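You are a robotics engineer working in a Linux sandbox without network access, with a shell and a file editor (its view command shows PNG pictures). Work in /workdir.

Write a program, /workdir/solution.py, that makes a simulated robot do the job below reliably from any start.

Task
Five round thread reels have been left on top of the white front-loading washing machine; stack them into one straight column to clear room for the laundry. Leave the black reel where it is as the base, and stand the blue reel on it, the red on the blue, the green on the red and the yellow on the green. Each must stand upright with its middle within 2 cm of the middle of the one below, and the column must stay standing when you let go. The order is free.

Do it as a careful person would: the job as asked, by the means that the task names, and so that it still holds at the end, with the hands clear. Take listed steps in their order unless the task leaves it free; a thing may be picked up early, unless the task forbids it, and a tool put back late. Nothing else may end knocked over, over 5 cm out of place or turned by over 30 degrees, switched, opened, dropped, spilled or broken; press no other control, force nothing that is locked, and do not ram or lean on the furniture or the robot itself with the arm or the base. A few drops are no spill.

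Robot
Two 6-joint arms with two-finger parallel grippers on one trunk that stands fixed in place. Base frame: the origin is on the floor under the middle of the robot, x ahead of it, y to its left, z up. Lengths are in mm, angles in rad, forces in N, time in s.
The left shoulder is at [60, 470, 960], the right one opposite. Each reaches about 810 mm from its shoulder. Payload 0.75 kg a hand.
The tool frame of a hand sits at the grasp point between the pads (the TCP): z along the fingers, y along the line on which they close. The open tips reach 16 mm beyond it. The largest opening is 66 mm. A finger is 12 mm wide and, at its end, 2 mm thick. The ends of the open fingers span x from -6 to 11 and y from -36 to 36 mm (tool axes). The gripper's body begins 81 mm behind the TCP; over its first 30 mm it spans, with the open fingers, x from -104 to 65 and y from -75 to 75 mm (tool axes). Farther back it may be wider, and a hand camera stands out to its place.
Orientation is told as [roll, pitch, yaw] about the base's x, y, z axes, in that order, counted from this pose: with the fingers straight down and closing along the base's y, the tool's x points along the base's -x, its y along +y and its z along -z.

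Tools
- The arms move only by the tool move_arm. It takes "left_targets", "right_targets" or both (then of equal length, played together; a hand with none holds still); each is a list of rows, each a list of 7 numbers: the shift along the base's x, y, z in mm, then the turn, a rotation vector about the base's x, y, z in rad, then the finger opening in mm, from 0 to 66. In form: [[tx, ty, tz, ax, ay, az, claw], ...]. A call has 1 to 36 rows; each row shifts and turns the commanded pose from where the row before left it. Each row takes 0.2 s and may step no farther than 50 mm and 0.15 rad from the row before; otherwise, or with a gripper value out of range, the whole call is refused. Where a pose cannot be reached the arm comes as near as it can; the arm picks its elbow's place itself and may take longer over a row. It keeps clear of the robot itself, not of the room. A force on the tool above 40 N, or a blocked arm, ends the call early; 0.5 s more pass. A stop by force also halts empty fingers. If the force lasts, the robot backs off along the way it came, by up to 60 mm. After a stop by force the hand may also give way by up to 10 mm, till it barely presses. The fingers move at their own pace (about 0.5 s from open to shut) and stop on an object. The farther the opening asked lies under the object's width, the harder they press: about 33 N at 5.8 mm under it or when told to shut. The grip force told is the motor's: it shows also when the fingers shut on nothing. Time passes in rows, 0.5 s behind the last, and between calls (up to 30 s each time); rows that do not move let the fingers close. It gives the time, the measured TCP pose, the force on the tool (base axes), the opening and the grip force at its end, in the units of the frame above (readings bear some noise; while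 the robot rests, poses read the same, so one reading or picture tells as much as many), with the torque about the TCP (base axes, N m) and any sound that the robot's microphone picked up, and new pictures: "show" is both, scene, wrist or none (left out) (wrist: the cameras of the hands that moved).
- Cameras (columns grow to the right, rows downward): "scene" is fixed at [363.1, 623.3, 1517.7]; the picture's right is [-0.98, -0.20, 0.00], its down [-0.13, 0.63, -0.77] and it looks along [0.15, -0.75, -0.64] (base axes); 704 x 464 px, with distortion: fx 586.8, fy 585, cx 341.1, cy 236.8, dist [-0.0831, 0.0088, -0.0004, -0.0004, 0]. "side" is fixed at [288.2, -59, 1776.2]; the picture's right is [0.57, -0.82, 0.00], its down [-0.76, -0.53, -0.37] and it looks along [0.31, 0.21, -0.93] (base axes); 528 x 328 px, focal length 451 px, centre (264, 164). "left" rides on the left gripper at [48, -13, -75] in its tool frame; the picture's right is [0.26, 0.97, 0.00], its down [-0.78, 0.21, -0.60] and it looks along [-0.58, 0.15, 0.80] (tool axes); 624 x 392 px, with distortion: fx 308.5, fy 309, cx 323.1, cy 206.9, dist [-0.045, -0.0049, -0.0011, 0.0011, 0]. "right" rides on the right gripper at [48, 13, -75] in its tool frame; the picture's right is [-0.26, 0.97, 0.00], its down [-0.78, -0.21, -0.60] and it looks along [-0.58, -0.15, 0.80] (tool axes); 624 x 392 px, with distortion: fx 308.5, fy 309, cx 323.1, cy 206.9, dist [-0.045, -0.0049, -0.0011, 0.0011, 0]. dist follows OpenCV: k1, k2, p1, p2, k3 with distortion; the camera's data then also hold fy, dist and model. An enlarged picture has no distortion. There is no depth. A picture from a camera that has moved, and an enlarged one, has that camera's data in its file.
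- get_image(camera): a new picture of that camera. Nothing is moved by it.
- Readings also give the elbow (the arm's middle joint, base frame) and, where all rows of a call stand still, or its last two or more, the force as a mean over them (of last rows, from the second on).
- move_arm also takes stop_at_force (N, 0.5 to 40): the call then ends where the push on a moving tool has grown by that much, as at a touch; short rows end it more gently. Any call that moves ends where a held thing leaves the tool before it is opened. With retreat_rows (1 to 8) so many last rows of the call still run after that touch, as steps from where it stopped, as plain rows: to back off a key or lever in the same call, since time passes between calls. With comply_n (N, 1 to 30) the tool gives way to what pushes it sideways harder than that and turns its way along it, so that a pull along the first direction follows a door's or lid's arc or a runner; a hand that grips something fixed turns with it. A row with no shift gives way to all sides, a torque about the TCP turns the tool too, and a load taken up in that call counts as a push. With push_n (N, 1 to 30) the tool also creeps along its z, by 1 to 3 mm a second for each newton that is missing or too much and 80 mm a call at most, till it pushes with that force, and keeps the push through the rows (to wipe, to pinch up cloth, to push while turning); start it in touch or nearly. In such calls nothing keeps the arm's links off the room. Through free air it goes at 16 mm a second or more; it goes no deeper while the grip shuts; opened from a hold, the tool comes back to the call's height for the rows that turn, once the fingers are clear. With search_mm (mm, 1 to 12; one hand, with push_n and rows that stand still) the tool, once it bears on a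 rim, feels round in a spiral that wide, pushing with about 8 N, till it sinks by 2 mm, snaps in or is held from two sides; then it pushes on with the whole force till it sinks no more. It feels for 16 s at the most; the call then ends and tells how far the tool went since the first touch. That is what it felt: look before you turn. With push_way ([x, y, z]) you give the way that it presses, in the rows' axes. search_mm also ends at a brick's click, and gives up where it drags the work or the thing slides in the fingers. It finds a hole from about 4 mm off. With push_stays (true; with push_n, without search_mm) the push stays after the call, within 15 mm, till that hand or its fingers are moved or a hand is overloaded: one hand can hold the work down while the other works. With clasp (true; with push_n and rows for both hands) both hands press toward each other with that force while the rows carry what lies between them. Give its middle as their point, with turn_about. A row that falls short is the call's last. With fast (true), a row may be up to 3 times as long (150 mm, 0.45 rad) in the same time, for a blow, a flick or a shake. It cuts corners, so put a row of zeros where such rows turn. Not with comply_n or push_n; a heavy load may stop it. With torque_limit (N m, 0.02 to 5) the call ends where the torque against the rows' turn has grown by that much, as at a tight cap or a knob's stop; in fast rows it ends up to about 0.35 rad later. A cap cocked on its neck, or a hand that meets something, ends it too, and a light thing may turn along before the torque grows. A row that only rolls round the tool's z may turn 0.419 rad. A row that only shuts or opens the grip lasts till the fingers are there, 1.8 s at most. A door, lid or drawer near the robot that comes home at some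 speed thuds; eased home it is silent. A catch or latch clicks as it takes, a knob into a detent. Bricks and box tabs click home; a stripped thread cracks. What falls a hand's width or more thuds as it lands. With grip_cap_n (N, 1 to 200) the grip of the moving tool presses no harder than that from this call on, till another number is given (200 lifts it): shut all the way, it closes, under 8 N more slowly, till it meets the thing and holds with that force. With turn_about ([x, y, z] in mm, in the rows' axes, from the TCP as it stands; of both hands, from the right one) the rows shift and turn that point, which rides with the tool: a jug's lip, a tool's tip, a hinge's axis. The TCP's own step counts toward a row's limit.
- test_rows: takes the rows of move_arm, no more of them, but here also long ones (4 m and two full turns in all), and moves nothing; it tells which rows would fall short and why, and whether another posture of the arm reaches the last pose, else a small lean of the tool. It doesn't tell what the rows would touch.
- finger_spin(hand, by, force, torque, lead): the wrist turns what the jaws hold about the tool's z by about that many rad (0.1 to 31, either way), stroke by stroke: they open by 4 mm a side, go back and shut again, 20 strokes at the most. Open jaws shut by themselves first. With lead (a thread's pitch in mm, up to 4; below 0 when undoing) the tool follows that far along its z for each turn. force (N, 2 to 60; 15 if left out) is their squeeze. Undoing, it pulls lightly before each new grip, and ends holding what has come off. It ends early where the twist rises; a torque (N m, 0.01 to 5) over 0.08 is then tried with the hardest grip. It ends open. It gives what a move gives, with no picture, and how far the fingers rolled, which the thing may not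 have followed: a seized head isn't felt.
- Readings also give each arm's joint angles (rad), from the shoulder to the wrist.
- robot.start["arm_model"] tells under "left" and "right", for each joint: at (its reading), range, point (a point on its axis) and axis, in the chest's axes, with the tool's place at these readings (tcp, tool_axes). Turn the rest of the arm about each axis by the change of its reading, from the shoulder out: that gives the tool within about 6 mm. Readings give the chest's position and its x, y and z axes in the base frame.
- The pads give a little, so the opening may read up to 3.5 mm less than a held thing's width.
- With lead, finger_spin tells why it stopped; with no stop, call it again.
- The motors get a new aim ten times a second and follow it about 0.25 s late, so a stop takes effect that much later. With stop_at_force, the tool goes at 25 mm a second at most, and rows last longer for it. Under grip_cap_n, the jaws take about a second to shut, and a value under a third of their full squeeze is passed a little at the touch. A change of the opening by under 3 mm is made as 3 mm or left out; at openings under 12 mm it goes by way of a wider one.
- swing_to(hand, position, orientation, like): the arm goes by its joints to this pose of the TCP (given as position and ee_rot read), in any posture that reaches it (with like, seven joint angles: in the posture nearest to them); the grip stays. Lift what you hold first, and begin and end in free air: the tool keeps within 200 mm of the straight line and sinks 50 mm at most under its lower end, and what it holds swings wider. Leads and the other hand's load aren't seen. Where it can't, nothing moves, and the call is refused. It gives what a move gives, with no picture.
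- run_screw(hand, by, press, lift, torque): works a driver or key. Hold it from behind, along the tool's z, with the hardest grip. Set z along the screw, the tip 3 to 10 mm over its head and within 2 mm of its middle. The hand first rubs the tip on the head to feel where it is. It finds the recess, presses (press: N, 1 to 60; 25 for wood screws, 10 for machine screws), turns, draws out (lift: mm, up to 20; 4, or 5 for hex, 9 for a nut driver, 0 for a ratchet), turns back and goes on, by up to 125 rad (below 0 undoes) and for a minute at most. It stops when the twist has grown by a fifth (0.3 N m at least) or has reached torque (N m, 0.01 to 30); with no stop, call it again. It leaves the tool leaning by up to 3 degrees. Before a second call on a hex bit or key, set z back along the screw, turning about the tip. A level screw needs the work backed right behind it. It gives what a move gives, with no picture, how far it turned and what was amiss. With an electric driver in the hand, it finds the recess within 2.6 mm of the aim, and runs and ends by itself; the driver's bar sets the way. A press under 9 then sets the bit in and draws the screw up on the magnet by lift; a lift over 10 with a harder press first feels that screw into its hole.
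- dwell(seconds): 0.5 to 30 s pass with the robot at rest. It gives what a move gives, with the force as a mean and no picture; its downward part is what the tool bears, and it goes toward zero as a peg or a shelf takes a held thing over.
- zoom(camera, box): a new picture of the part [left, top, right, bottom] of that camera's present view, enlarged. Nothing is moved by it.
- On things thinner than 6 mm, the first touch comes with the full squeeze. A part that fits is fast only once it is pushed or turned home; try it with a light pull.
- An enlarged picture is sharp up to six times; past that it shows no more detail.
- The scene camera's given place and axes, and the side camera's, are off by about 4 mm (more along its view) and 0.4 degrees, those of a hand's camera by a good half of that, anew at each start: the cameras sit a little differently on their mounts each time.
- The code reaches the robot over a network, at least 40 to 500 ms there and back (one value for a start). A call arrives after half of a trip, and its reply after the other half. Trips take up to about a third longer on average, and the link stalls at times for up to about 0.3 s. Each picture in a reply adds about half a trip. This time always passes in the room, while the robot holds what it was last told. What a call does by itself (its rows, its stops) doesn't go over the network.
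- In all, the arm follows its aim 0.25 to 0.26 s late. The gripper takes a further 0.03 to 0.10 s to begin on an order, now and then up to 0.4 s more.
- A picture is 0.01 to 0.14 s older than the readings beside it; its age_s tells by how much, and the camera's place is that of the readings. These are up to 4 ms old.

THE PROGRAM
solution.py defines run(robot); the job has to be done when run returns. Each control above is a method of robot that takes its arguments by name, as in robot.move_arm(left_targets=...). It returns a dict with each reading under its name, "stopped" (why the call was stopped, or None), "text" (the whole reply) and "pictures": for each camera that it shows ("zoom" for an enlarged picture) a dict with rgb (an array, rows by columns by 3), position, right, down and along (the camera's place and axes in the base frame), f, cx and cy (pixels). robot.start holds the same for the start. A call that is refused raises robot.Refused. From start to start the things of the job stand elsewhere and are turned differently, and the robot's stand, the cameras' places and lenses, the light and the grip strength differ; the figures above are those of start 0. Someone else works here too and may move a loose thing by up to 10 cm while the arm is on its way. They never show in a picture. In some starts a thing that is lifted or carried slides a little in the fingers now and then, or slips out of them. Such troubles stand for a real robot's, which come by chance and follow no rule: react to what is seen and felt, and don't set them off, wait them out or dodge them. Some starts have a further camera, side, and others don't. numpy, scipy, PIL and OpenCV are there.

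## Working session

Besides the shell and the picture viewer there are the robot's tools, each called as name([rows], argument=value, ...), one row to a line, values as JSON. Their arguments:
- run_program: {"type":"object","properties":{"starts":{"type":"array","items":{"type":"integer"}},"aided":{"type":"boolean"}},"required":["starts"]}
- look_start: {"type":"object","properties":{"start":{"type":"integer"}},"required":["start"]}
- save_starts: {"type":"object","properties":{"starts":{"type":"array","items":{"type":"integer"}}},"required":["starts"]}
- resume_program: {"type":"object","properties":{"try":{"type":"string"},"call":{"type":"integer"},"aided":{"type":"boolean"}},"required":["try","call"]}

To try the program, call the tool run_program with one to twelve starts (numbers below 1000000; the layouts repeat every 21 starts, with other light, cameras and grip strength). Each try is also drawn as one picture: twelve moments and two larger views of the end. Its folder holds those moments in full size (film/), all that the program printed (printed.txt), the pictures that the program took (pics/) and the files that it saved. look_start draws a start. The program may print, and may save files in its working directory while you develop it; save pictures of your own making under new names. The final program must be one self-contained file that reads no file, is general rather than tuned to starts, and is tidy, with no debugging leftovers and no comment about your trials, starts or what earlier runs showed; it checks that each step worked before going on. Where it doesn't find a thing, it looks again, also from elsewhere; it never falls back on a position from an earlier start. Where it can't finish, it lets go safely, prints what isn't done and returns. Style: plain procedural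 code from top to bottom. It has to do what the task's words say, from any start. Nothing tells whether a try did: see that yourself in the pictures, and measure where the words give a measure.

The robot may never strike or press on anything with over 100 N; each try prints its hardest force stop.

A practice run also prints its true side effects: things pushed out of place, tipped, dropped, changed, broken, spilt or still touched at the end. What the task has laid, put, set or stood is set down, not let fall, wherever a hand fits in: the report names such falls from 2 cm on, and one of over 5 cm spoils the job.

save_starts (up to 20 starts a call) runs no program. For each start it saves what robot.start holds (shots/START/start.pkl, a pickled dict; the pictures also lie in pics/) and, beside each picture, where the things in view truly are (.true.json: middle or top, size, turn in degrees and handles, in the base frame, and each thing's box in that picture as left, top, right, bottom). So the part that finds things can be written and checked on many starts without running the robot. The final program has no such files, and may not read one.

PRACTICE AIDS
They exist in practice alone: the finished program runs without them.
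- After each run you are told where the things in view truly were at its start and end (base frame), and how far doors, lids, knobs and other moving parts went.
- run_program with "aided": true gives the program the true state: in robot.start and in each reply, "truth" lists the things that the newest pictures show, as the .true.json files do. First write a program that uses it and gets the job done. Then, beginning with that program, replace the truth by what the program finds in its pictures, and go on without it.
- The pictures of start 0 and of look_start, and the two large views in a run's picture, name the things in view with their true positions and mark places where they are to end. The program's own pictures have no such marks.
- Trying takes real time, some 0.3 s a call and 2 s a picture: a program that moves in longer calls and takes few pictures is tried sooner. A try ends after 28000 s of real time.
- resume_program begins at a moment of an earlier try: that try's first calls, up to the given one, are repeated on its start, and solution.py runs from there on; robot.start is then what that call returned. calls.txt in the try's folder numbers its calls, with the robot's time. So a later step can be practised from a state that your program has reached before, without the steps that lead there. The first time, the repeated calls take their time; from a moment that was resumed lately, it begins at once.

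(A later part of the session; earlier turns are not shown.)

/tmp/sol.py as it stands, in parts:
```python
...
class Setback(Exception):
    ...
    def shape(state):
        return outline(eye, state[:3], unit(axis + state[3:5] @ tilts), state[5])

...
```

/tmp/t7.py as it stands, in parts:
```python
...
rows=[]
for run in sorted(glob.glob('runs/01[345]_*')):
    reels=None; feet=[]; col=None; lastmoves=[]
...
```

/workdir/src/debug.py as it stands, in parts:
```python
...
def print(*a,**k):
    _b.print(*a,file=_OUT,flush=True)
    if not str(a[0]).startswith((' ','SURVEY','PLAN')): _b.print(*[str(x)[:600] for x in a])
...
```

run_program(starts=[38,21,40,58,46,64,78,62,43,49,39,47])

```text
start 38: the program ran to its end; ended at 459 s after 272 calls; force stops 0; side effects: none; picture: runs/027_start38/film.png
truly, at the start (base frame, mm): thread reel middle [521.0, 105.0, 877.0], turned -92.0 degrees; thread reel middle [586.0, 52.0, 877.0], turned 163.0 degrees; thread reel middle [529.0, -101.0, 877.0], turned -161.0 degrees; thread reel middle [638.0, 137.0, 877.0], turned 139.0 degrees; thread reel middle [648.0, -138.0, 877.0], turned -157.0 degrees; washing machine soap drawer middle [463.0, 56.0, 770.0], slid to 0.0 (shut 0.0, open 200.0); washing machine program dial middle [372.0, -125.0, 776.0], turned to 0.0 degrees (shut 0.0, open 315.0); cork middle [480.0, -259.0, 865.0], turned -90.0 degrees; washing machine power button middle [380.0, -280.0, 760.0], slid to -0.0 (shut 0.0, open 2.0)
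truly, at the end (base frame, mm): thread reel middle [583.0, 51.0, 932.0], turned -50.0 degrees; thread reel middle [586.0, 52.0, 877.0], turned 163.0 degrees; thread reel middle [583.0, 51.0, 987.0], turned -150.0 degrees; thread reel middle [583.0, 52.0, 1042.0], turned 157.0 degrees; thread reel middle [584.0, 48.0, 1097.0], turned -134.0 degrees; washing machine program dial middle [372.0, -125.0, 776.0], turned to 0.0 degrees (shut 0.0, open 315.0); washing machine soap drawer middle [463.0, 56.0, 770.0], slid to 0.0 (shut 0.0, open 200.0); cork middle [480.0, -259.0, 865.0], turned -90.0 degrees; washing machine power button middle [380.0, -280.0, 760.0], slid to -0.0 (shut 0.0, open 2.0)
truly, parts that move: washing machine soap drawer slides from 0 (shut) to 200 (open) mm: 0 at the start, 0 to 0 on the way, 0 at the end; washing machine program dial turns from 0 (shut) to 315 (open) degrees: 0 at the start, 0 to 0 on the way, 0 at the end; washing machine power button slides from 0 (shut) to 2 (open) mm: -0 at the start, -0 to -0 on the way, -0 at the end; spin dryer lid turns from 0 (shut) to 92 (open) degrees: -0 at the start, -0 to -0 on the way, -0 at the end; spin dryer lock lever turns from 0 (shut) to 60 (open) degrees: -0 at the start, -0 to -0 on the way, -0 at the end; washing machine start button slides from 0 (shut) to 2 (open) mm: -0 at the start, -0 to -0 on the way, -0 at the end; spin dryer power switch turns from 0 (shut) to 60 (open) degrees: -0 at the start, -0 to -0 on the way, -0 at the end
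done: the five reels stand in one column

start 21: the program ran to its end; ended at 512 s after 284 calls; force stops 0; side effects: none; picture: runs/027_start21/film.png
truly, at the start (base frame, mm): thread reel middle [516.0, 212.0, 877.0], turned -73.0 degrees; thread reel middle [589.0, 24.0, 877.0], turned -98.0 degrees; thread reel middle [528.0, -104.0, 877.0], turned 92.0 degrees; thread reel middle [637.0, 216.0, 877.0], turned 111.0 degrees; thread reel middle [655.0, -143.0, 877.0], turned -61.0 degrees; cork middle [480.0, -168.0, 865.0], turned -90.0 degrees; washing machine program dial middle [372.0, -25.0, 776.0], turned to 0.0 degrees (shut 0.0, open 315.0); washing machine soap drawer middle [463.0, 155.0, 770.0], slid to 0.0 (shut 0.0, open 200.0); washing machine power button middle [380.0, -180.0, 760.0], slid to -0.0 (shut 0.0, open 2.0); washing machine start button middle [380.0, -285.0, 760.0], slid to -0.0 (shut 0.0, open 2.0)
truly, at the end (base frame, mm): thread reel middle [587.0, 24.0, 932.0], turned -52.0 degrees; thread reel middle [589.0, 24.0, 877.0], turned -97.0 degrees; thread reel middle [587.0, 24.0, 987.0], turned 99.0 degrees; thread reel middle [586.0, 25.0, 1042.0], turned 115.0 degrees; thread reel middle [589.0, 25.0, 1097.0], turned -55.0 degrees; cork middle [480.0, -168.0, 865.0], turned -90.0 degrees; washing machine program dial middle [372.0, -25.0, 776.0], turned to 0.0 degrees (shut 0.0, open 315.0); washing machine soap drawer middle [463.0, 155.0, 770.0], slid to 0.0 (shut 0.0, open 200.0); washing machine power button middle [380.0, -180.0, 760.0], slid to -0.0 (shut 0.0, open 2.0)
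truly, parts that move: washing machine program dial turns from 0 (shut) to 315 (open) degrees: 0 at the start, 0 to 0 on the way, 0 at the end; washing machine soap drawer slides from 0 (shut) to 200 (open) mm: 0 at the start, 0 to 0 on the way, 0 at the end; washing machine power button slides from 0 (shut) to 2 (open) mm: -0 at the start, -0 to -0 on the way, -0 at the end; washing machine start button slides from 0 (shut) to 2 (open) mm: -0 at the start, -0 to -0 on the way, -0 at the end; spin dryer lid turns from 0 (shut) to 92 (open) degrees: -0 at the start, -0 to -0 on the way, -0 at the end; spin dryer lock lever turns from 0 (shut) to 60 (open) degrees: -0 at the start, -0 to -0 on the way, -0 at the end; spin dryer power switch turns from 0 (shut) to 60 (open) degrees: -0 at the start, -0 to -0 on the way, -0 at the end; extractor shutter lever turns from 0 (shut) to 60 (open) degrees: -0 at the start, -0 to -0 on the way, -0 at the end
done: the five reels stand in one column

start 40: the program ran to its end; ended at 384 s after 229 calls; force stops 0; side effects: none; picture: runs/027_start40/film.png
truly, at the start (base frame, mm): thread reel middle [516.0, 137.0, 877.0], turned -105.0 degrees; thread reel middle [572.0, 13.0, 877.0], turned 96.0 degrees; thread reel middle [498.0, -141.0, 877.0], turned 19.0 degrees; thread reel middle [620.0, 110.0, 877.0], turned 117.0 degrees; thread reel middle [623.0, -161.0, 877.0], turned 123.0 degrees; cork middle [465.0, -250.0, 865.0], turned -90.0 degrees; washing machine program dial middle [422.0, -25.0, 776.0], turned to 0.0 degrees (shut 0.0, open 315.0); washing machine power button middle [430.0, -180.0, 760.0], slid to -0.0 (shut 0.0, open 2.0); washing machine start button middle [430.0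, -285.0, 760.0], slid to -0.0 (shut 0.0, open 2.0)
truly, at the end (base frame, mm): thread reel middle [569.0, 13.0, 932.0], turned -81.0 degrees; thread reel middle [572.0, 13.0, 877.0], turned 96.0 degrees; thread reel middle [570.0, 13.0, 987.0], turned 57.0 degrees; thread reel middle [571.0, 13.0, 1042.0], turned 125.0 degrees; thread reel middle [575.0, 15.0, 1097.0], turned 167.0 degrees; cork middle [465.0, -250.0, 865.0], turned -90.0 degrees; washing machine program dial middle [422.0, -25.0, 776.0], turned to 0.0 degrees (shut 0.0, open 315.0); washing machine power button middle [430.0, -180.0, 760.0], slid to -0.0 (shut 0.0, open 2.0); washing machine start button middle [430.0, -285.0, 760.0], slid to -0.0 (shut 0.0, open 2.0)
truly, parts that move: washing machine program dial turns from 0 (shut) to 315 (open) degrees: 0 at the start, 0 to 0 on the way, 0 at the end; washing machine power button slides from 0 (shut) to 2 (open) mm: -0 at the start, -0 to -0 on the way, -0 at the end; washing machine start button slides from 0 (shut) to 2 (open) mm: -0 at the start, -0 to -0 on the way, -0 at the end; washing machine soap drawer slides from 0 (shut) to 200 (open) mm: 0 at the start, 0 to 0 on the way, 0 at the end; spin dryer lid turns from 0 (shut) to 92 (open) degrees: -0 at the start, -0 to -0 on the way, -0 at the end; spin dryer power switch turns from 0 (shut) to 60 (open) degrees: -0 at the start, -0 to -0 on the way, -0 at the end
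done: the five reels stand in one column

start 58: the program ran to its end; ended at 349 s after 225 calls; force stops 0; side effects: none; picture: runs/027_start58/film.png
truly, at the start (base frame, mm): thread reel middle [465.0, 26.0, 877.0], turned 149.0 degrees; thread reel middle [551.0, -103.0, 877.0], turned 50.0 degrees; thread reel middle [469.0, -208.0, 877.0], turned -68.0 degrees; thread reel middle [567.0, 60.0, 877.0], turned -90.0 degrees; thread reel middle [575.0, -179.0, 877.0], turned 84.0 degrees; cork middle [397.0, -300.0, 865.0], turned -90.0 degrees; washing machine program dial middle [372.0, -75.0, 776.0], turned to 0.0 degrees (shut 0.0, open 315.0); washing machine power button middle [380.0, -230.0, 760.0], slid to -0.0 (shut 0.0, open 2.0); washing machine start button middle [380.0, -335.0, 760.0], slid to -0.0 (shut 0.0, open 2.0); washing machine soap drawer middle [463.0, 106.0, 770.0], slid to 0.0 (shut 0.0, open 200.0)
truly, at the end (base frame, mm): thread reel middle [553.0, -102.0, 932.0], turned 137.0 degrees; thread reel middle [551.0, -103.0, 877.0], turned 50.0 degrees; thread reel middle [552.0, -102.0, 987.0], turned -34.0 degrees; thread reel middle [551.0, -100.0, 1042.0], turned -91.0 degrees; thread reel middle [552.0, -101.0, 1097.0], turned 62.0 degrees; cork middle [397.0, -300.0, 865.0], turned -90.0 degrees; washing machine program dial middle [372.0, -75.0, 776.0], turned to 0.0 degrees (shut 0.0, open 315.0); washing machine power button middle [380.0, -230.0, 760.0], slid to -0.0 (shut 0.0, open 2.0); washing machine start button middle [380.0, -335.0, 760.0], slid to -0.0 (shut 0.0, open 2.0); washing machine soap drawer middle [463.0, 106.0, 770.0], slid to 0.0 (shut 0.0, open 200.0)
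truly, parts that move: washing machine program dial turns from 0 (shut) to 315 (open) degrees: 0 at the start, 0 to 0 on the way, 0 at the end; washing machine power button slides from 0 (shut) to 2 (open) mm: -0 at the start, -0 to -0 on the way, -0 at the end; washing machine start button slides from 0 (shut) to 2 (open) mm: -0 at the start, -0 to -0 on the way, -0 at the end; washing machine soap drawer slides from 0 (shut) to 200 (open) mm: 0 at the start, 0 to 0 on the way, 0 at the end
done: the five reels stand in one column

start 46: the program ran to its end; ended at 411 s after 279 calls; force stops 0; side effects: none; picture: runs/027_start46/film.png
truly, at the start (base frame, mm): thread reel middle [487.0, 111.0, 877.0], turned 65.0 degrees; thread reel middle [542.0, 34.0, 877.0], turned -104.0 degrees; thread reel middle [483.0, -156.0, 877.0], turned 44.0 degrees; thread reel middle [590.0, 139.0, 877.0], turned -75.0 degrees; thread reel middle [604.0, -168.0, 877.0], turned -24.0 degrees; cork middle [415.0, -250.0, 865.0], turned -90.0 degrees; washing machine program dial middle [372.0, -25.0, 776.0], turned to 0.0 degrees (shut 0.0, open 315.0); washing machine soap drawer middle [463.0, 156.0, 770.0], slid to 0.0 (shut 0.0, open 200.0); washing machine power button middle [380.0, -180.0, 760.0], slid to -0.0 (shut 0.0, open 2.0)
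truly, at the end (base frame, mm): thread reel middle [543.0, 34.0, 932.0], turned 72.0 degrees; thread reel middle [542.0, 34.0, 877.0], turned -104.0 degrees; thread reel middle [543.0, 36.0, 987.0], turned 5.0 degrees; thread reel middle [542.0, 37.0, 1042.0], turned -56.0 degrees; thread reel middle [543.0, 41.0, 1097.0], turned 16.0 degrees; cork middle [415.0, -250.0, 865.0], turned -90.0 degrees; washing machine program dial middle [372.0, -25.0, 776.0], turned to 0.0 degrees (shut 0.0, open 315.0); washing machine soap drawer middle [463.0, 156.0, 770.0], slid to 0.0 (shut 0.0, open 200.0); washing machine power button middle [380.0, -180.0, 760.0], slid to -0.0 (shut 0.0, open 2.0)
truly, parts that move: washing machine program dial turns from 0 (shut) to 315 (open) degrees: 0 at the start, 0 to 0 on the way, 0 at the end; washing machine soap drawer slides from 0 (shut) to 200 (open) mm: 0 at the start, 0 to 0 on the way, 0 at the end; washing machine power button slides from 0 (shut) to 2 (open) mm: -0 at the start, -0 to -0 on the way, -0 at the end; washing machine start button slides from 0 (shut) to 2 (open) mm: -0 at the start, -0 to -0 on the way, -0 at the end; spin dryer lid turns from 0 (shut) to 92 (open) degrees: -0 at the start, -0 to -0 on the way, -0 at the end; spin dryer power switch turns from 0 (shut) to 60 (open) degrees: -0 at the start, -0 to -0 on the way, -0 at the end
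the red reel is not where it was
the red reel is not where it was
the red reel is not where it was
done: the five reels stand in one column

start 64: the program ran to its end; ended at 586 s after 332 calls; force stops 0; side effects: none; picture: runs/027_start64/film.png
truly, at the start (base frame, mm): thread reel middle [540.0, 211.0, 877.0], turned -92.0 degrees; thread reel middle [603.0, 50.0, 877.0], turned 122.0 degrees; thread reel middle [559.0, -60.0, 877.0], turned -93.0 degrees; thread reel middle [652.0, 199.0, 877.0], turned 152.0 degrees; thread reel middle [664.0, -45.0, 877.0], turned 5.0 degrees; cork middle [480.0, -130.0, 865.0], turned -90.0 degrees; washing machine program dial middle [372.0, -25.0, 776.0], turned to 0.0 degrees (shut 0.0, open 315.0); washing machine power button middle [380.0, -180.0, 760.0], slid to -0.0 (shut 0.0, open 2.0); washing machine start button middle [380.0, -285.0, 760.0], slid to -0.0 (shut 0.0, open 2.0); washing machine soap drawer middle [463.0, 155.0, 770.0], slid to 0.0 (shut 0.0, open 200.0)
truly, at the end (base frame, mm): thread reel middle [603.0, 49.0, 932.0], turned -73.0 degrees; thread reel middle [603.0, 50.0, 877.0], turned 122.0 degrees; thread reel middle [602.0, 48.0, 987.0], turned -94.0 degrees; thread reel middle [602.0, 47.0, 1042.0], turned 166.0 degrees; thread reel middle [605.0, 48.0, 1097.0], turned -19.0 degrees; cork middle [480.0, -130.0, 865.0], turned -90.0 degrees; washing machine program dial middle [372.0, -25.0, 776.0], turned to 0.0 degrees (shut 0.0, open 315.0); washing machine power button middle [380.0, -180.0, 760.0], slid to -0.0 (shut 0.0, open 2.0); washing machine start button middle [380.0, -285.0, 760.0], slid to -0.0 (shut 0.0, open 2.0); washing machine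 soap drawer middle [463.0, 155.0, 770.0], slid to 0.0 (shut 0.0, open 200.0)
truly, parts that move: washing machine program dial turns from 0 (shut) to 315 (open) degrees: 0 at the start, 0 to 0 on the way, 0 at the end; washing machine power button slides from 0 (shut) to 2 (open) mm: -0 at the start, -0 to -0 on the way, -0 at the end; washing machine start button slides from 0 (shut) to 2 (open) mm: -0 at the start, -0 to -0 on the way, -0 at the end; washing machine soap drawer slides from 0 (shut) to 200 (open) mm: 0 at the start, 0 to 0 on the way, 0 at the end; spin dryer lid turns from 0 (shut) to 92 (open) degrees: -0 at the start, -0 to -0 on the way, -0 at the end; spin dryer lock lever turns from 0 (shut) to 60 (open) degrees: -0 at the start, -0 to -0 on the way, -0 at the end; spin dryer power switch turns from 0 (shut) to 60 (open) degrees: -0 at the start, -0 to -0 on the way, -0 at the end; extractor fan power switch turns from 0 (shut) to 60 (open) degrees: -0 at the start, -0 to -0 on the way, -0 at the end
done: the five reels stand in one column

start 78: the program ran to its end; ended at 480 s after 316 calls; force stops 0; side effects: none; picture: runs/027_start78/film.png
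truly, at the start (base frame, mm): thread reel middle [536.0, 32.0, 877.0], turned 60.0 degrees; thread reel middle [617.0, -98.0, 877.0], turned -98.0 degrees; thread reel middle [533.0, -230.0, 877.0], turned -154.0 degrees; thread reel middle [637.0, 72.0, 877.0], turned -54.0 degrees; thread reel middle [638.0, -200.0, 877.0], turned 46.0 degrees; washing machine program dial middle [372.0, -25.0, 776.0], turned to 0.0 degrees (shut 0.0, open 315.0); washing machine power button middle [380.0, -180.0, 760.0], slid to -0.0 (shut 0.0, open 2.0); cork middle [480.0, -293.0, 865.0], turned -90.0 degrees; washing machine start button middle [380.0, -285.0, 760.0], slid to -0.0 (shut 0.0, open 2.0); spin dryer lid middle [675.0, 570.0, 808.0], turned to -0.0 degrees (shut 0.0, open 92.0)
truly, at the end (base frame, mm): thread reel middle [614.0, -98.0, 932.0], turned 38.0 degrees; thread reel middle [617.0, -98.0, 877.0], turned -98.0 degrees; thread reel middle [614.0, -98.0, 987.0], turned -86.0 degrees; thread reel middle [618.0, -97.0, 1042.0], turned -63.0 degrees; thread reel middle [617.0, -96.0, 1097.0], turned 77.0 degrees; washing machine program dial middle [372.0, -25.0, 776.0], turned to 0.0 degrees (shut 0.0, open 315.0); washing machine power button middle [380.0, -180.0, 760.0], slid to -0.0 (shut 0.0, open 2.0); cork middle [480.0, -293.0, 865.0], turned -90.0 degrees; washing machine start button middle [380.0, -285.0, 760.0], slid to -0.0 (shut 0.0, open 2.0); spin dryer lid middle [675.0, 570.0, 808.0], turned to -0.0 degrees (shut 0.0, open 92.0)
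truly, parts that move: washing machine program dial turns from 0 (shut) to 315 (open) degrees: 0 at the start, 0 to 0 on the way, 0 at the end; washing machine power button slides from 0 (shut) to 2 (open) mm: -0 at the start, -0 to -0 on the way, -0 at the end; washing machine start button slides from 0 (shut) to 2 (open) mm: -0 at the start, -0 to -0 on the way, -0 at the end; spin dryer lid turns from 0 (shut) to 92 (open) degrees: -0 at the start, -0 to -0 on the way, -0 at the end; washing machine soap drawer slides from 0 (shut) to 200 (open) mm: 0 at the start, 0 to 0 on the way, 0 at the end; spin dryer lock lever turns from 0 (shut) to 60 (open) degrees: -0 at the start, -0 to -0 on the way, -0 at the end
done: the five reels stand in one column

start 62: the program ran to its end; ended at 763 s after 377 calls; force stops 0; side effects: none; picture: runs/027_start62/film.png
truly, at the start (base frame, mm): thread reel middle [562.0, 168.0, 877.0], turned -173.0 degrees; thread reel middle [642.0, -32.0, 877.0], turned 107.0 degrees; thread reel middle [574.0, -97.0, 877.0], turned 49.0 degrees; thread reel middle [709.0, 159.0, 877.0], turned -85.0 degrees; thread reel middle [690.0, -83.0, 877.0], turned 2.0 degrees; cork middle [530.0, -148.0, 865.0], turned -90.0 degrees; washing machine program dial middle [422.0, 25.0, 776.0], turned to 0.0 degrees (shut 0.0, open 315.0); washing machine power button middle [430.0, -130.0, 760.0], slid to -0.0 (shut 0.0, open 2.0); washing machine start button middle [430.0, -235.0, 760.0], slid to -0.0 (shut 0.0, open 2.0)
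truly, at the end (base frame, mm): thread reel middle [643.0, -30.0, 932.0], turned -139.0 degrees; thread reel middle [642.0, -32.0, 877.0], turned 107.0 degrees; thread reel middle [646.0, -28.0, 987.0], turned 52.0 degrees; thread reel middle [648.0, -28.0, 1042.0], turned -96.0 degrees; thread reel middle [645.0, -29.0, 1097.0], turned -10.0 degrees; cork middle [530.0, -148.0, 865.0], turned -90.0 degrees; washing machine program dial middle [422.0, 25.0, 776.0], turned to 0.0 degrees (shut 0.0, open 315.0); washing machine power button middle [430.0, -130.0, 760.0], slid to -0.0 (shut 0.0, open 2.0); washing machine start button middle [430.0, -235.0, 760.0], slid to -0.0 (shut 0.0, open 2.0)
truly, parts that move: washing machine program dial turns from 0 (shut) to 315 (open) degrees: 0 at the start, 0 to 0 on the way, 0 at the end; washing machine power button slides from 0 (shut) to 2 (open) mm: -0 at the start, -0 to -0 on the way, -0 at the end; washing machine start button slides from 0 (shut) to 2 (open) mm: -0 at the start, -0 to -0 on the way, -0 at the end; washing machine soap drawer slides from 0 (shut) to 200 (open) mm: 0 at the start, 0 to 0 on the way, 0 at the end; spin dryer lid turns from 0 (shut) to 92 (open) degrees: -0 at the start, -0 to -0 on the way, -0 at the end; spin dryer power switch turns from 0 (shut) to 60 (open) degrees: -0 at the start, -0 to -0 on the way, -0 at the end
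done: the five reels stand in one column

start 43: the program ran to its end; ended at 533 s after 306 calls; force stops 0; side effects: none; picture: runs/027_start43/film.png
truly, at the start (base frame, mm): thread reel middle [540.0, 211.0, 877.0], turned -92.0 degrees; thread reel middle [603.0, 50.0, 877.0], turned 122.0 degrees; thread reel middle [559.0, -60.0, 877.0], turned -93.0 degrees; thread reel middle [652.0, 199.0, 877.0], turned 152.0 degrees; thread reel middle [664.0, -45.0, 877.0], turned 5.0 degrees; cork middle [480.0, -130.0, 865.0], turned -90.0 degrees; washing machine program dial middle [372.0, -25.0, 776.0], turned to 0.0 degrees (shut 0.0, open 315.0); washing machine power button middle [380.0, -180.0, 760.0], slid to -0.0 (shut 0.0, open 2.0); washing machine start button middle [380.0, -285.0, 760.0], slid to -0.0 (shut 0.0, open 2.0); washing machine soap drawer middle [463.0, 156.0, 770.0], slid to 0.0 (shut 0.0, open 200.0)
truly, at the end (base frame, mm): thread reel middle [602.0, 50.0, 932.0], turned -72.0 degrees; thread reel middle [603.0, 50.0, 877.0], turned 123.0 degrees; thread reel middle [603.0, 50.0, 987.0], turned -94.0 degrees; thread reel middle [602.0, 51.0, 1042.0], turned 167.0 degrees; thread reel middle [607.0, 47.0, 1097.0], turned -9.0 degrees; cork middle [480.0, -130.0, 865.0], turned -90.0 degrees; washing machine program dial middle [372.0, -25.0, 776.0], turned to 0.0 degrees (shut 0.0, open 315.0); washing machine power button middle [380.0, -180.0, 760.0], slid to -0.0 (shut 0.0, open 2.0); washing machine start button middle [380.0, -285.0, 760.0], slid to -0.0 (shut 0.0, open 2.0); washing machine soap drawer middle [463.0, 156.0, 770.0], slid to 0.0 (shut 0.0, open 200.0)
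truly, parts that move: washing machine program dial turns from 0 (shut) to 315 (open) degrees: 0 at the start, 0 to 0 on the way, 0 at the end; washing machine power button slides from 0 (shut) to 2 (open) mm: -0 at the start, -0 to -0 on the way, -0 at the end; washing machine start button slides from 0 (shut) to 2 (open) mm: -0 at the start, -0 to -0 on the way, -0 at the end; washing machine soap drawer slides from 0 (shut) to 200 (open) mm: 0 at the start, 0 to 0 on the way, 0 at the end; spin dryer lid turns from 0 (shut) to 92 (open) degrees: -0 at the start, -0 to -0 on the way, -0 at the end; spin dryer lock lever turns from 0 (shut) to 60 (open) degrees: -0 at the start, -0 to -0 on the way, -0 at the end; spin dryer power switch turns from 0 (shut) to 60 (open) degrees: -0 at the start, -0 to -0 on the way, -0 at the end; extractor shutter lever turns from 0 (shut) to 60 (open) degrees: -0 at the start, -0 to -0 on the way, -0 at the end
done: the five reels stand in one column

start 49: the program ran to its end; ended at 411 s after 246 calls; force stops 0; side effects: none; picture: runs/027_start49/film.png
truly, at the start (base frame, mm): thread reel middle [519.0, 114.0, 877.0], turned -74.0 degrees; thread reel middle [602.0, -3.0, 877.0], turned -70.0 degrees; thread reel middle [533.0, -128.0, 877.0], turned 74.0 degrees; thread reel middle [655.0, 108.0, 877.0], turned 53.0 degrees; thread reel middle [648.0, -162.0, 877.0], turned 151.0 degrees; washing machine program dial middle [372.0, -125.0, 776.0], turned to 0.0 degrees (shut 0.0, open 315.0); cork middle [480.0, -207.0, 865.0], turned -90.0 degrees; washing machine power button middle [380.0, -280.0, 760.0], slid to -0.0 (shut 0.0, open 2.0); washing machine soap drawer middle [463.0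, 55.0, 770.0], slid to 0.0 (shut 0.0, open 200.0); washing machine start button middle [380.0, -385.0, 760.0], slid to -0.0 (shut 0.0, open 2.0)
truly, at the end (base frame, mm): thread reel middle [600.0, -5.0, 932.0], turned -96.0 degrees; thread reel middle [602.0, -3.0, 877.0], turned -70.0 degrees; thread reel middle [598.0, -6.0, 987.0], turned 128.0 degrees; thread reel middle [603.0, -8.0, 1042.0], turned 63.0 degrees; thread reel middle [602.0, -8.0, 1097.0], turned 142.0 degrees; washing machine program dial middle [372.0, -125.0, 776.0], turned to 0.0 degrees (shut 0.0, open 315.0); cork middle [480.0, -207.0, 865.0], turned -90.0 degrees; washing machine soap drawer middle [463.0, 55.0, 770.0], slid to 0.0 (shut 0.0, open 200.0); washing machine power button middle [380.0, -280.0, 760.0], slid to -0.0 (shut 0.0, open 2.0); washing machine start button middle [380.0, -385.0, 760.0], slid to -0.0 (shut 0.0, open 2.0)
truly, parts that move: washing machine program dial turns from 0 (shut) to 315 (open) degrees: 0 at the start, 0 to 0 on the way, 0 at the end; washing machine power button slides from 0 (shut) to 2 (open) mm: -0 at the start, -0 to -0 on the way, -0 at the end; washing machine soap drawer slides from 0 (shut) to 200 (open) mm: 0 at the start, 0 to 0 on the way, 0 at the end; washing machine start button slides from 0 (shut) to 2 (open) mm: -0 at the start, -0 to -0 on the way, -0 at the end; spin dryer lid turns from 0 (shut) to 92 (open) degrees: -0 at the start, -0 to -0 on the way, -0 at the end; spin dryer lock lever turns from 0 (shut) to 60 (open) degrees: -0 at the start, -0 to -0 on the way, -0 at the end; spin dryer power switch turns from 0 (shut) to 60 (open) degrees: -0 at the start, -0 to -0 on the way, -0 at the end; extractor fan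 power switch turns from 0 (shut) to 60 (open) degrees: -0 at the start, -0 to -0 on the way, -0 at the end
done: the five reels stand in one column

start 39: the program ran to its end; ended at 430 s after 235 calls; force stops 0; side effects: none; picture: runs/027_start39/film.png
truly, at the start (base frame, mm): thread reel middle [494.0, 73.0, 877.0], turned 107.0 degrees; thread reel middle [548.0, -26.0, 877.0], turned -79.0 degrees; thread reel middle [478.0, -168.0, 877.0], turned 114.0 degrees; thread reel middle [616.0, 100.0, 877.0], turned -146.0 degrees; thread reel middle [610.0, -160.0, 877.0], turned -17.0 degrees; cork middle [448.0, -250.0, 865.0], turned -90.0 degrees; washing machine power button middle [380.0, -180.0, 760.0], slid to -0.0 (shut 0.0, open 2.0); washing machine program dial middle [372.0, -25.0, 776.0], turned to 0.0 degrees (shut 0.0, open 315.0); washing machine start button middle [380.0, -285.0, 760.0], slid to -0.0 (shut 0.0, open 2.0); washing machine soap drawer middle [463.0, 156.0, 770.0], slid to 0.0 (shut 0.0, open 200.0)
truly, at the end (base frame, mm): thread reel middle [550.0, -25.0, 932.0], turned 88.0 degrees; thread reel middle [548.0, -26.0, 877.0], turned -79.0 degrees; thread reel middle [548.0, -28.0, 987.0], turned 178.0 degrees; thread reel middle [551.0, -26.0, 1042.0], turned -124.0 degrees; thread reel middle [551.0, -26.0, 1097.0], turned 27.0 degrees; cork middle [448.0, -250.0, 865.0], turned -90.0 degrees; washing machine power button middle [380.0, -180.0, 760.0], slid to -0.0 (shut 0.0, open 2.0); washing machine program dial middle [372.0, -25.0, 776.0], turned to 0.0 degrees (shut 0.0, open 315.0); washing machine start button middle [380.0, -285.0, 760.0], slid to -0.0 (shut 0.0, open 2.0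); washing machine soap drawer middle [463.0, 156.0, 770.0], slid to 0.0 (shut 0.0, open 200.0)
truly, parts that move: washing machine power button slides from 0 (shut) to 2 (open) mm: -0 at the start, -0 to -0 on the way, -0 at the end; washing machine program dial turns from 0 (shut) to 315 (open) degrees: 0 at the start, 0 to 0 on the way, 0 at the end; washing machine start button slides from 0 (shut) to 2 (open) mm: -0 at the start, -0 to -0 on the way, -0 at the end; washing machine soap drawer slides from 0 (shut) to 200 (open) mm: 0 at the start, 0 to 0 on the way, 0 at the end; spin dryer power switch turns from 0 (shut) to 60 (open) degrees: -0 at the start, -0 to -0 on the way, -0 at the end; spin dryer lid turns from 0 (shut) to 92 (open) degrees: -0 at the start, -0 to -0 on the way, -0 at the end
done: the five reels stand in one column

start 47: the program ran to its end; ended at 341 s after 263 calls; force stops 0; side effects: none; picture: runs/027_start47/film.png
truly, at the start (base frame, mm): thread reel middle [467.0, 46.0, 877.0], turned -15.0 degrees; thread reel middle [523.0, -99.0, 877.0], turned -30.0 degrees; thread reel middle [470.0, -159.0, 877.0], turned -35.0 degrees; thread reel middle [592.0, 16.0, 877.0], turned 3.0 degrees; thread reel middle [588.0, -192.0, 877.0], turned 179.0 degrees; cork middle [422.0, -300.0, 865.0], turned -90.0 degrees; washing machine program dial middle [372.0, -75.0, 776.0], turned to 0.0 degrees (shut 0.0, open 315.0); washing machine power button middle [380.0, -230.0, 760.0], slid to -0.0 (shut 0.0, open 2.0); washing machine start button middle [380.0, -335.0, 760.0], slid to -0.0 (shut 0.0, open 2.0); washing machine soap drawer middle [463.0, 105.0, 770.0], slid to 0.0 (shut 0.0, open 200.0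)
truly, at the end (base frame, mm): thread reel middle [521.0, -99.0, 932.0], turned -28.0 degrees; thread reel middle [523.0, -99.0, 877.0], turned -30.0 degrees; thread reel middle [522.0, -100.0, 987.0], turned -3.0 degrees; thread reel middle [520.0, -99.0, 1042.0], turned 25.0 degrees; thread reel middle [522.0, -100.0, 1097.0], turned 160.0 degrees; cork middle [422.0, -300.0, 865.0], turned -90.0 degrees; washing machine program dial middle [372.0, -75.0, 776.0], turned to 0.0 degrees (shut 0.0, open 315.0); washing machine power button middle [380.0, -230.0, 760.0], slid to -0.0 (shut 0.0, open 2.0); washing machine start button middle [380.0, -335.0, 760.0], slid to -0.0 (shut 0.0, open 2.0); washing machine soap drawer middle [463.0, 105.0, 770.0], slid to 0.0 (shut 0.0, open 200.0)
truly, parts that move: washing machine program dial turns from 0 (shut) to 315 (open) degrees: 0 at the start, 0 to 0 on the way, 0 at the end; washing machine power button slides from 0 (shut) to 2 (open) mm: -0 at the start, -0 to -0 on the way, -0 at the end; washing machine start button slides from 0 (shut) to 2 (open) mm: -0 at the start, -0 to -0 on the way, -0 at the end; washing machine soap drawer slides from 0 (shut) to 200 (open) mm: 0 at the start, 0 to 0 on the way, 0 at the end; spin dryer lid turns from 0 (shut) to 92 (open) degrees: -0 at the start, -0 to -0 on the way, -0 at the end
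done: the five reels stand in one column
```

```bash
cd /workdir && cp -r src exp/src_run027
grep -n "False #\|not where\|PLAN\|place way" runs/027_start46/log.txt | cut -c1-150; sed -i "s/'runs\/01\[345\]_\*'/__import__('sys').argv[1]/" /tmp/t7.py; python3 /tmp/t7.py 'runs/027_*' | head -11; grep -h LETGO runs/027_*/log.txt | awk '{print $6}' | sort -n | tail -8 | tr '\n' ' '; grep -h LETGO runs/027_*/log.txt | awk '{print $3}' | sort | head -5 | tr '\n' ' '; grep -c "confirm" runs/027_*/log.txt | tr '\n' ' '
```

```text
12:PLAN blue left pitch 45 swing -30 direct rate 22.2 cpu 0.8
25:   place way: rate 23.0 swing -20 lean 0
61:PLAN red right pitch 45 swing -30 direct rate 22.2 cpu 0.6
63:   reg red 45 False #44 q0.75 v1.00 dshift [0. 0. 0.] shift [0. 0. 0.] tilt [0. 0. 0.]
64:the red reel is not where it was
71:PLAN red right pitch 45 swing -40 direct rate 21.7 cpu 0.6
73:   reg red 45 False #53 q0.72 v1.00 dshift [0. 0. 0.] shift [0. 0. 0.] tilt [0. 0. 0.]
74:the red reel is not where it was
81:PLAN red right pitch 45 swing -50 direct rate 21.1 cpu 0.6
83:   reg red 45 False #62 q0.72 v1.00 dshift [0. 0. 0.] shift [0. 0. 0.] tilt [0. 0. 0.]
84:the red reel is not where it was
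91:PLAN red right pitch 45 swing 50 direct rate 21.1 cpu 0.6
105:   place way: rate 19.2 swing 0 lean 0
142:PLAN green left pitch 45 swing -30 direct rate 22.2 cpu 0.4
155:   place way: rate 24.0 swing 0 lean 0
198:PLAN yellow right pitch 30 swing -20 direct rate 16.0 cpu 0.4
215:   place way: rate 18.2 swing 0 lean 0
48
alone 0 gap -1 -0.3 n 8 base moved mean 0.58 max 1.6 | offset mean 2.1 max 4.0 | loops 2.9
alone 0 gap -0.3 0.3 n 10 base moved mean 0.26 max 1.0 | offset mean 2.3 max 6.0 | loops 3.3
alone 0 gap 0.3 0.8 n 9 base moved mean 0.57 max 1.6 | offset mean 2.2 max 5.2 | loops 3.0
alone 0 gap 0.8 1.6 n 15 base moved mean 0.25 max 1.1 | offset mean 1.8 max 6.4 | loops 3.3
alone 0 gap 1.6 9 n 6 base moved mean 0.42 max 1.0 | offset mean 1.3 max 2.1 | loops 2.8
[-0.9  1.2  3.8  0.   2.   1.6  4.   2. ] 027_start39
[0.3 1.6 0.4 0.  4.  1.6 0.6 4. ] 027_start49
[0.6 2.1 0.9 0.  3.  1.4 3.  4. ] 027_start38
[1.5 2.1 0.2 0.  4.  1.1 0.1 4. ] 027_start39
[1.9 1.  0.6 0.  2.  1.  1.2 4. ] 027_start78
2.5 2.6 2.7 3.1 3.1 3.1 3.6 5.0 q0.42 q0.66 q0.68 q0.70 q0.72 runs/027_start21/log.txt:5 runs/027_start38/log.txt:10 runs/027_start39/log.txt:8 runs/027_start40/log.txt:6 runs/027_start43/log.txt:9 runs/027_start46/log.txt:30 runs/027_start47/log.txt:7 runs/027_start49/log.txt:5 runs/027_start58/log.txt:11 runs/027_start62/log.txt:5 runs/027_start64/log.txt:48 runs/027_start78/log.txt:36 
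```

```bash
cd /workdir && sed -n '1,11p;55,70p;92,96p' runs/027_start46/log.txt | cut -c1-210; sed -n 6,16p runs/027_start64/log.txt | cut -c1-200; python3 - <<'E'
import cv2,glob
fs=[f for f in sorted(glob.glob('runs/027_start46/pics/*_right.png'))]
print(fs[:5])
import numpy as np
a=cv2.imread(fs[1]); b=cv2.imread('runs/027_start46/fits0.jpg')[4*176:5*176,176*2:176*7]
cv2.imwrite('/tmp/a.png',np.vstack([np.pad(a,((0,0),(0,880-a.shape[1]),(0,0))),b]))
E
```

```text
   confirm black #0 q0.84 v1.00 0.84 [537.  24. 860.] [540.   34.9 883.7]
   confirm blue #1 q0.93 v1.00 0.93 [465.  72. 780.] [485.3 111.2 882.8]
   confirm red #2 q0.95 v1.00 0.95 [ 477. -171.  860.] [ 480.6 -154.9  882.1]
   confirm green #3 q0.62 v1.00 0.62 [573.  78. 700.] [588.  139.2 884.1]
   confirm green #4 q0.48 v0.60 0.48 [ 810. -441. 1020.] [ 818.2 -476.1  991.7]
   confirm yellow #5 q0.65 v1.00 0.65 [ 600. -183.  860.] [ 599.1 -197.7  840.1]
   confirm yellow #6 q0.15 v1.00 0.15 [ 366. -372.  740.] [ 409.4 -266.7  862.8]
   confirm green #10 q0.62 v1.00 0.62 [585.  123.  840.1] [584.2 123.9 840.1]
   confirm green #11 q0.52 v0.58 0.00 [ 816.  -456.  1005.1] [ 858.5 -684.2  840.1]
   confirm green #12 q0.14 v0.58 0.00 [ 897.  -384.   828.6] [ 902.2 -385.7  828.6]
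SURVEY top 812.6 {'black': [533.6, 13.7, 840.1], 'blue': [475.9, 94.7, 840.1], 'red': [471.2, -185.8, 840.1], 'green': [584.2, 123.9, 840.1], 'yellow': [598.3, -198.7, 840.1]} [([399.0, -285.0, 828.0], 18.0)]
      move l 1 by [-203.9   88.    70.2] err [ 0.8 -0.4  0.1] [-0.2 -0.1  0. ] lag [ -3.  40. -10.   3.   2.  -3.] q [ 1.23  1.12  0.    1.68 -0.88] F 8 t 80.4
   confirm green #39 q0.52 v1.00 0.52 [584.2 123.9 840.1] [584.3 123.8 840.1]
   confirm green #40 q0.60 v1.00 0.60 [585.  123.  840.1] [584.3 123.9 840.1]
   confirm green #41 q0.54 v0.59 0.00 [ 816.  -456.  1005.1] [ 858.1 -683.4  840.1]
   confirm green #42 q0.15 v0.57 0.00 [ 897.  -384.   828.6] [ 902.7 -384.4  828.6]
SURVEY top 812.6 {'black': [533.5, 13.7, 840.1], 'blue': [533.1, 12.0, 895.1], 'red': [471.2, -185.8, 840.1], 'green': [584.3, 123.8, 840.1], 'yellow': [598.4, -198.7, 840.1]} [([399.0, -282.0, 828.0], 18.0)]
PLAN red right pitch 45 swing -30 direct rate 22.2 cpu 0.6
      move r 1 by [  91.7 -108.8 -142.1] err [0.9 1.8 3. ] [ 0.7 -0.2 -0.3] lag [-2. 37.  4. -1. -4. -6.] q [ 1.34  1.94 -0.96  0.7   1.59] F 17 t 91.7
   reg red 45 False #44 q0.75 v1.00 dshift [0. 0. 0.] shift [0. 0. 0.] tilt [0. 0. 0.]
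the red reel is not where it was
      move r 1 by [-92.7 107.  140.2] err [-0.5 -1.1  3.5] [ 0.4 -0.3 -0.1] lag [-1. -4. -7.  2. -3. -1.] q [ 1.07  0.89 -0.    1.76  1.06] F 4 t 97.2
   confirm green #48 q0.52 v1.00 0.52 [584.3 123.8 840.1] [584.2 123.8 840.1]
   confirm green #49 q0.60 v1.00 0.60 [585.  123.  840.1] [584.3 123.9 840.1]
   confirm green #50 q0.48 v0.58 0.00 [ 816.  -456.  1005.1] [ 858.5 -684.2  840.1]
   confirm green #51 q0.29 v0.57 0.00 [ 897.  -384.   828.6] [ 902.6 -385.   828.6]
SURVEY top 812.6 {'black': [533.5, 13.7, 840.1], 'blue': [533.0, 12.0, 895.1], 'red': [471.2, -185.8, 840.1], 'green': [584.2, 123.8, 840.1], 'yellow': [598.3, -198.7, 840.1]} [([399.0, -282.0, 828.0], 18.0)]
      move r 1 by [ 184.1 -202.4 -140.9] err [ 0.4 -0.2  0.1] [-0.4 -0.4  0.2] lag [-4. 38. -1.  9. -0. -1.] q [ 1.12  1.65  0.85  1.04 -1.8 ] F 19 t 144.7
   reg red 45 True #71 q0.92 v1.00 dshift [ -1.7 -26.3 -27.4] shift [ -1.7 -26.3 -27.4] tilt [0.3 2.1 0. ]
      move r 1 by [ 1.3 26.5 27.4] err [-0.4 -0.9 -1.8] [-0.3  0.1  0.2] lag [  2.  41. -10.   5.  -2.   2.] q [ 1.16  1.6   0.82  1.04 -1.7 ] F 9 t 147.4
   reg red 14 True #72 q0.91 v1.00 dshift [-1.5 -0.5 -2. ] shift [ -3.2 -26.8 -29.4] tilt [0.7 2.2 0. ]
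      move r 1 by [  7.2  57.8 -46.3] err [-0.  -0.8  0.7] [-0.4 -0.4  0.2] lag [  1.   2. -10.  11.  -4.  -2.] q [ 1.03  1.6   0.96  0.87 -1.79] F 13 t 151.3
   confirm red #5 q0.57 v1.00 0.57 [492. 471. 700.] [492.9 453.9 723.5]
   confirm red #6 q0.49 v1.00 0.49 [489. 399. 860.] [493.1 465.7 765.8]
   confirm green #7 q0.80 v1.00 0.80 [696. 282. 700.] [656.4 190.5 885.4]
   confirm yellow #8 q0.52 v1.00 0.52 [699. -21. 740.] [675.  -43.2 850.6]
   confirm yellow #9 q0.28 v1.00 0.28 [486. -99. 700.] [488.2 -79.6 487.6]
   confirm yellow #10 q0.20 v1.00 0.20 [837. 159. 900.] [ 799.8  105.3 1000.1]
   confirm black #11 q0.68 v1.00 0.68 [607.5  43.4 885.3] [607.5  43.3 885.3]
   confirm red #13 q0.67 v1.00 0.67 [563.6 -65.6 885.3] [563.6 -65.7 885.3]
   confirm yellow #15 q0.55 v1.00 0.55 [667.3 -51.2 885.3] [667.3 -51.2 885.3]
   confirm yellow #16 q0.62 v1.00 0.62 [669.  -51.  885.3] [667.4 -51.2 885.3]
   confirm yellow #17 q0.21 v1.00 0.00 [ 489.  -123.   885.3] [ 486.3 -129.   885.3]
['runs/027_start46/pics/000_right.png', 'runs/027_start46/pics/083_right.png', 'runs/027_start46/pics/098_right.png', 'runs/027_start46/pics/113_right.png', 'runs/027_start46/pics/128_right.png']
```

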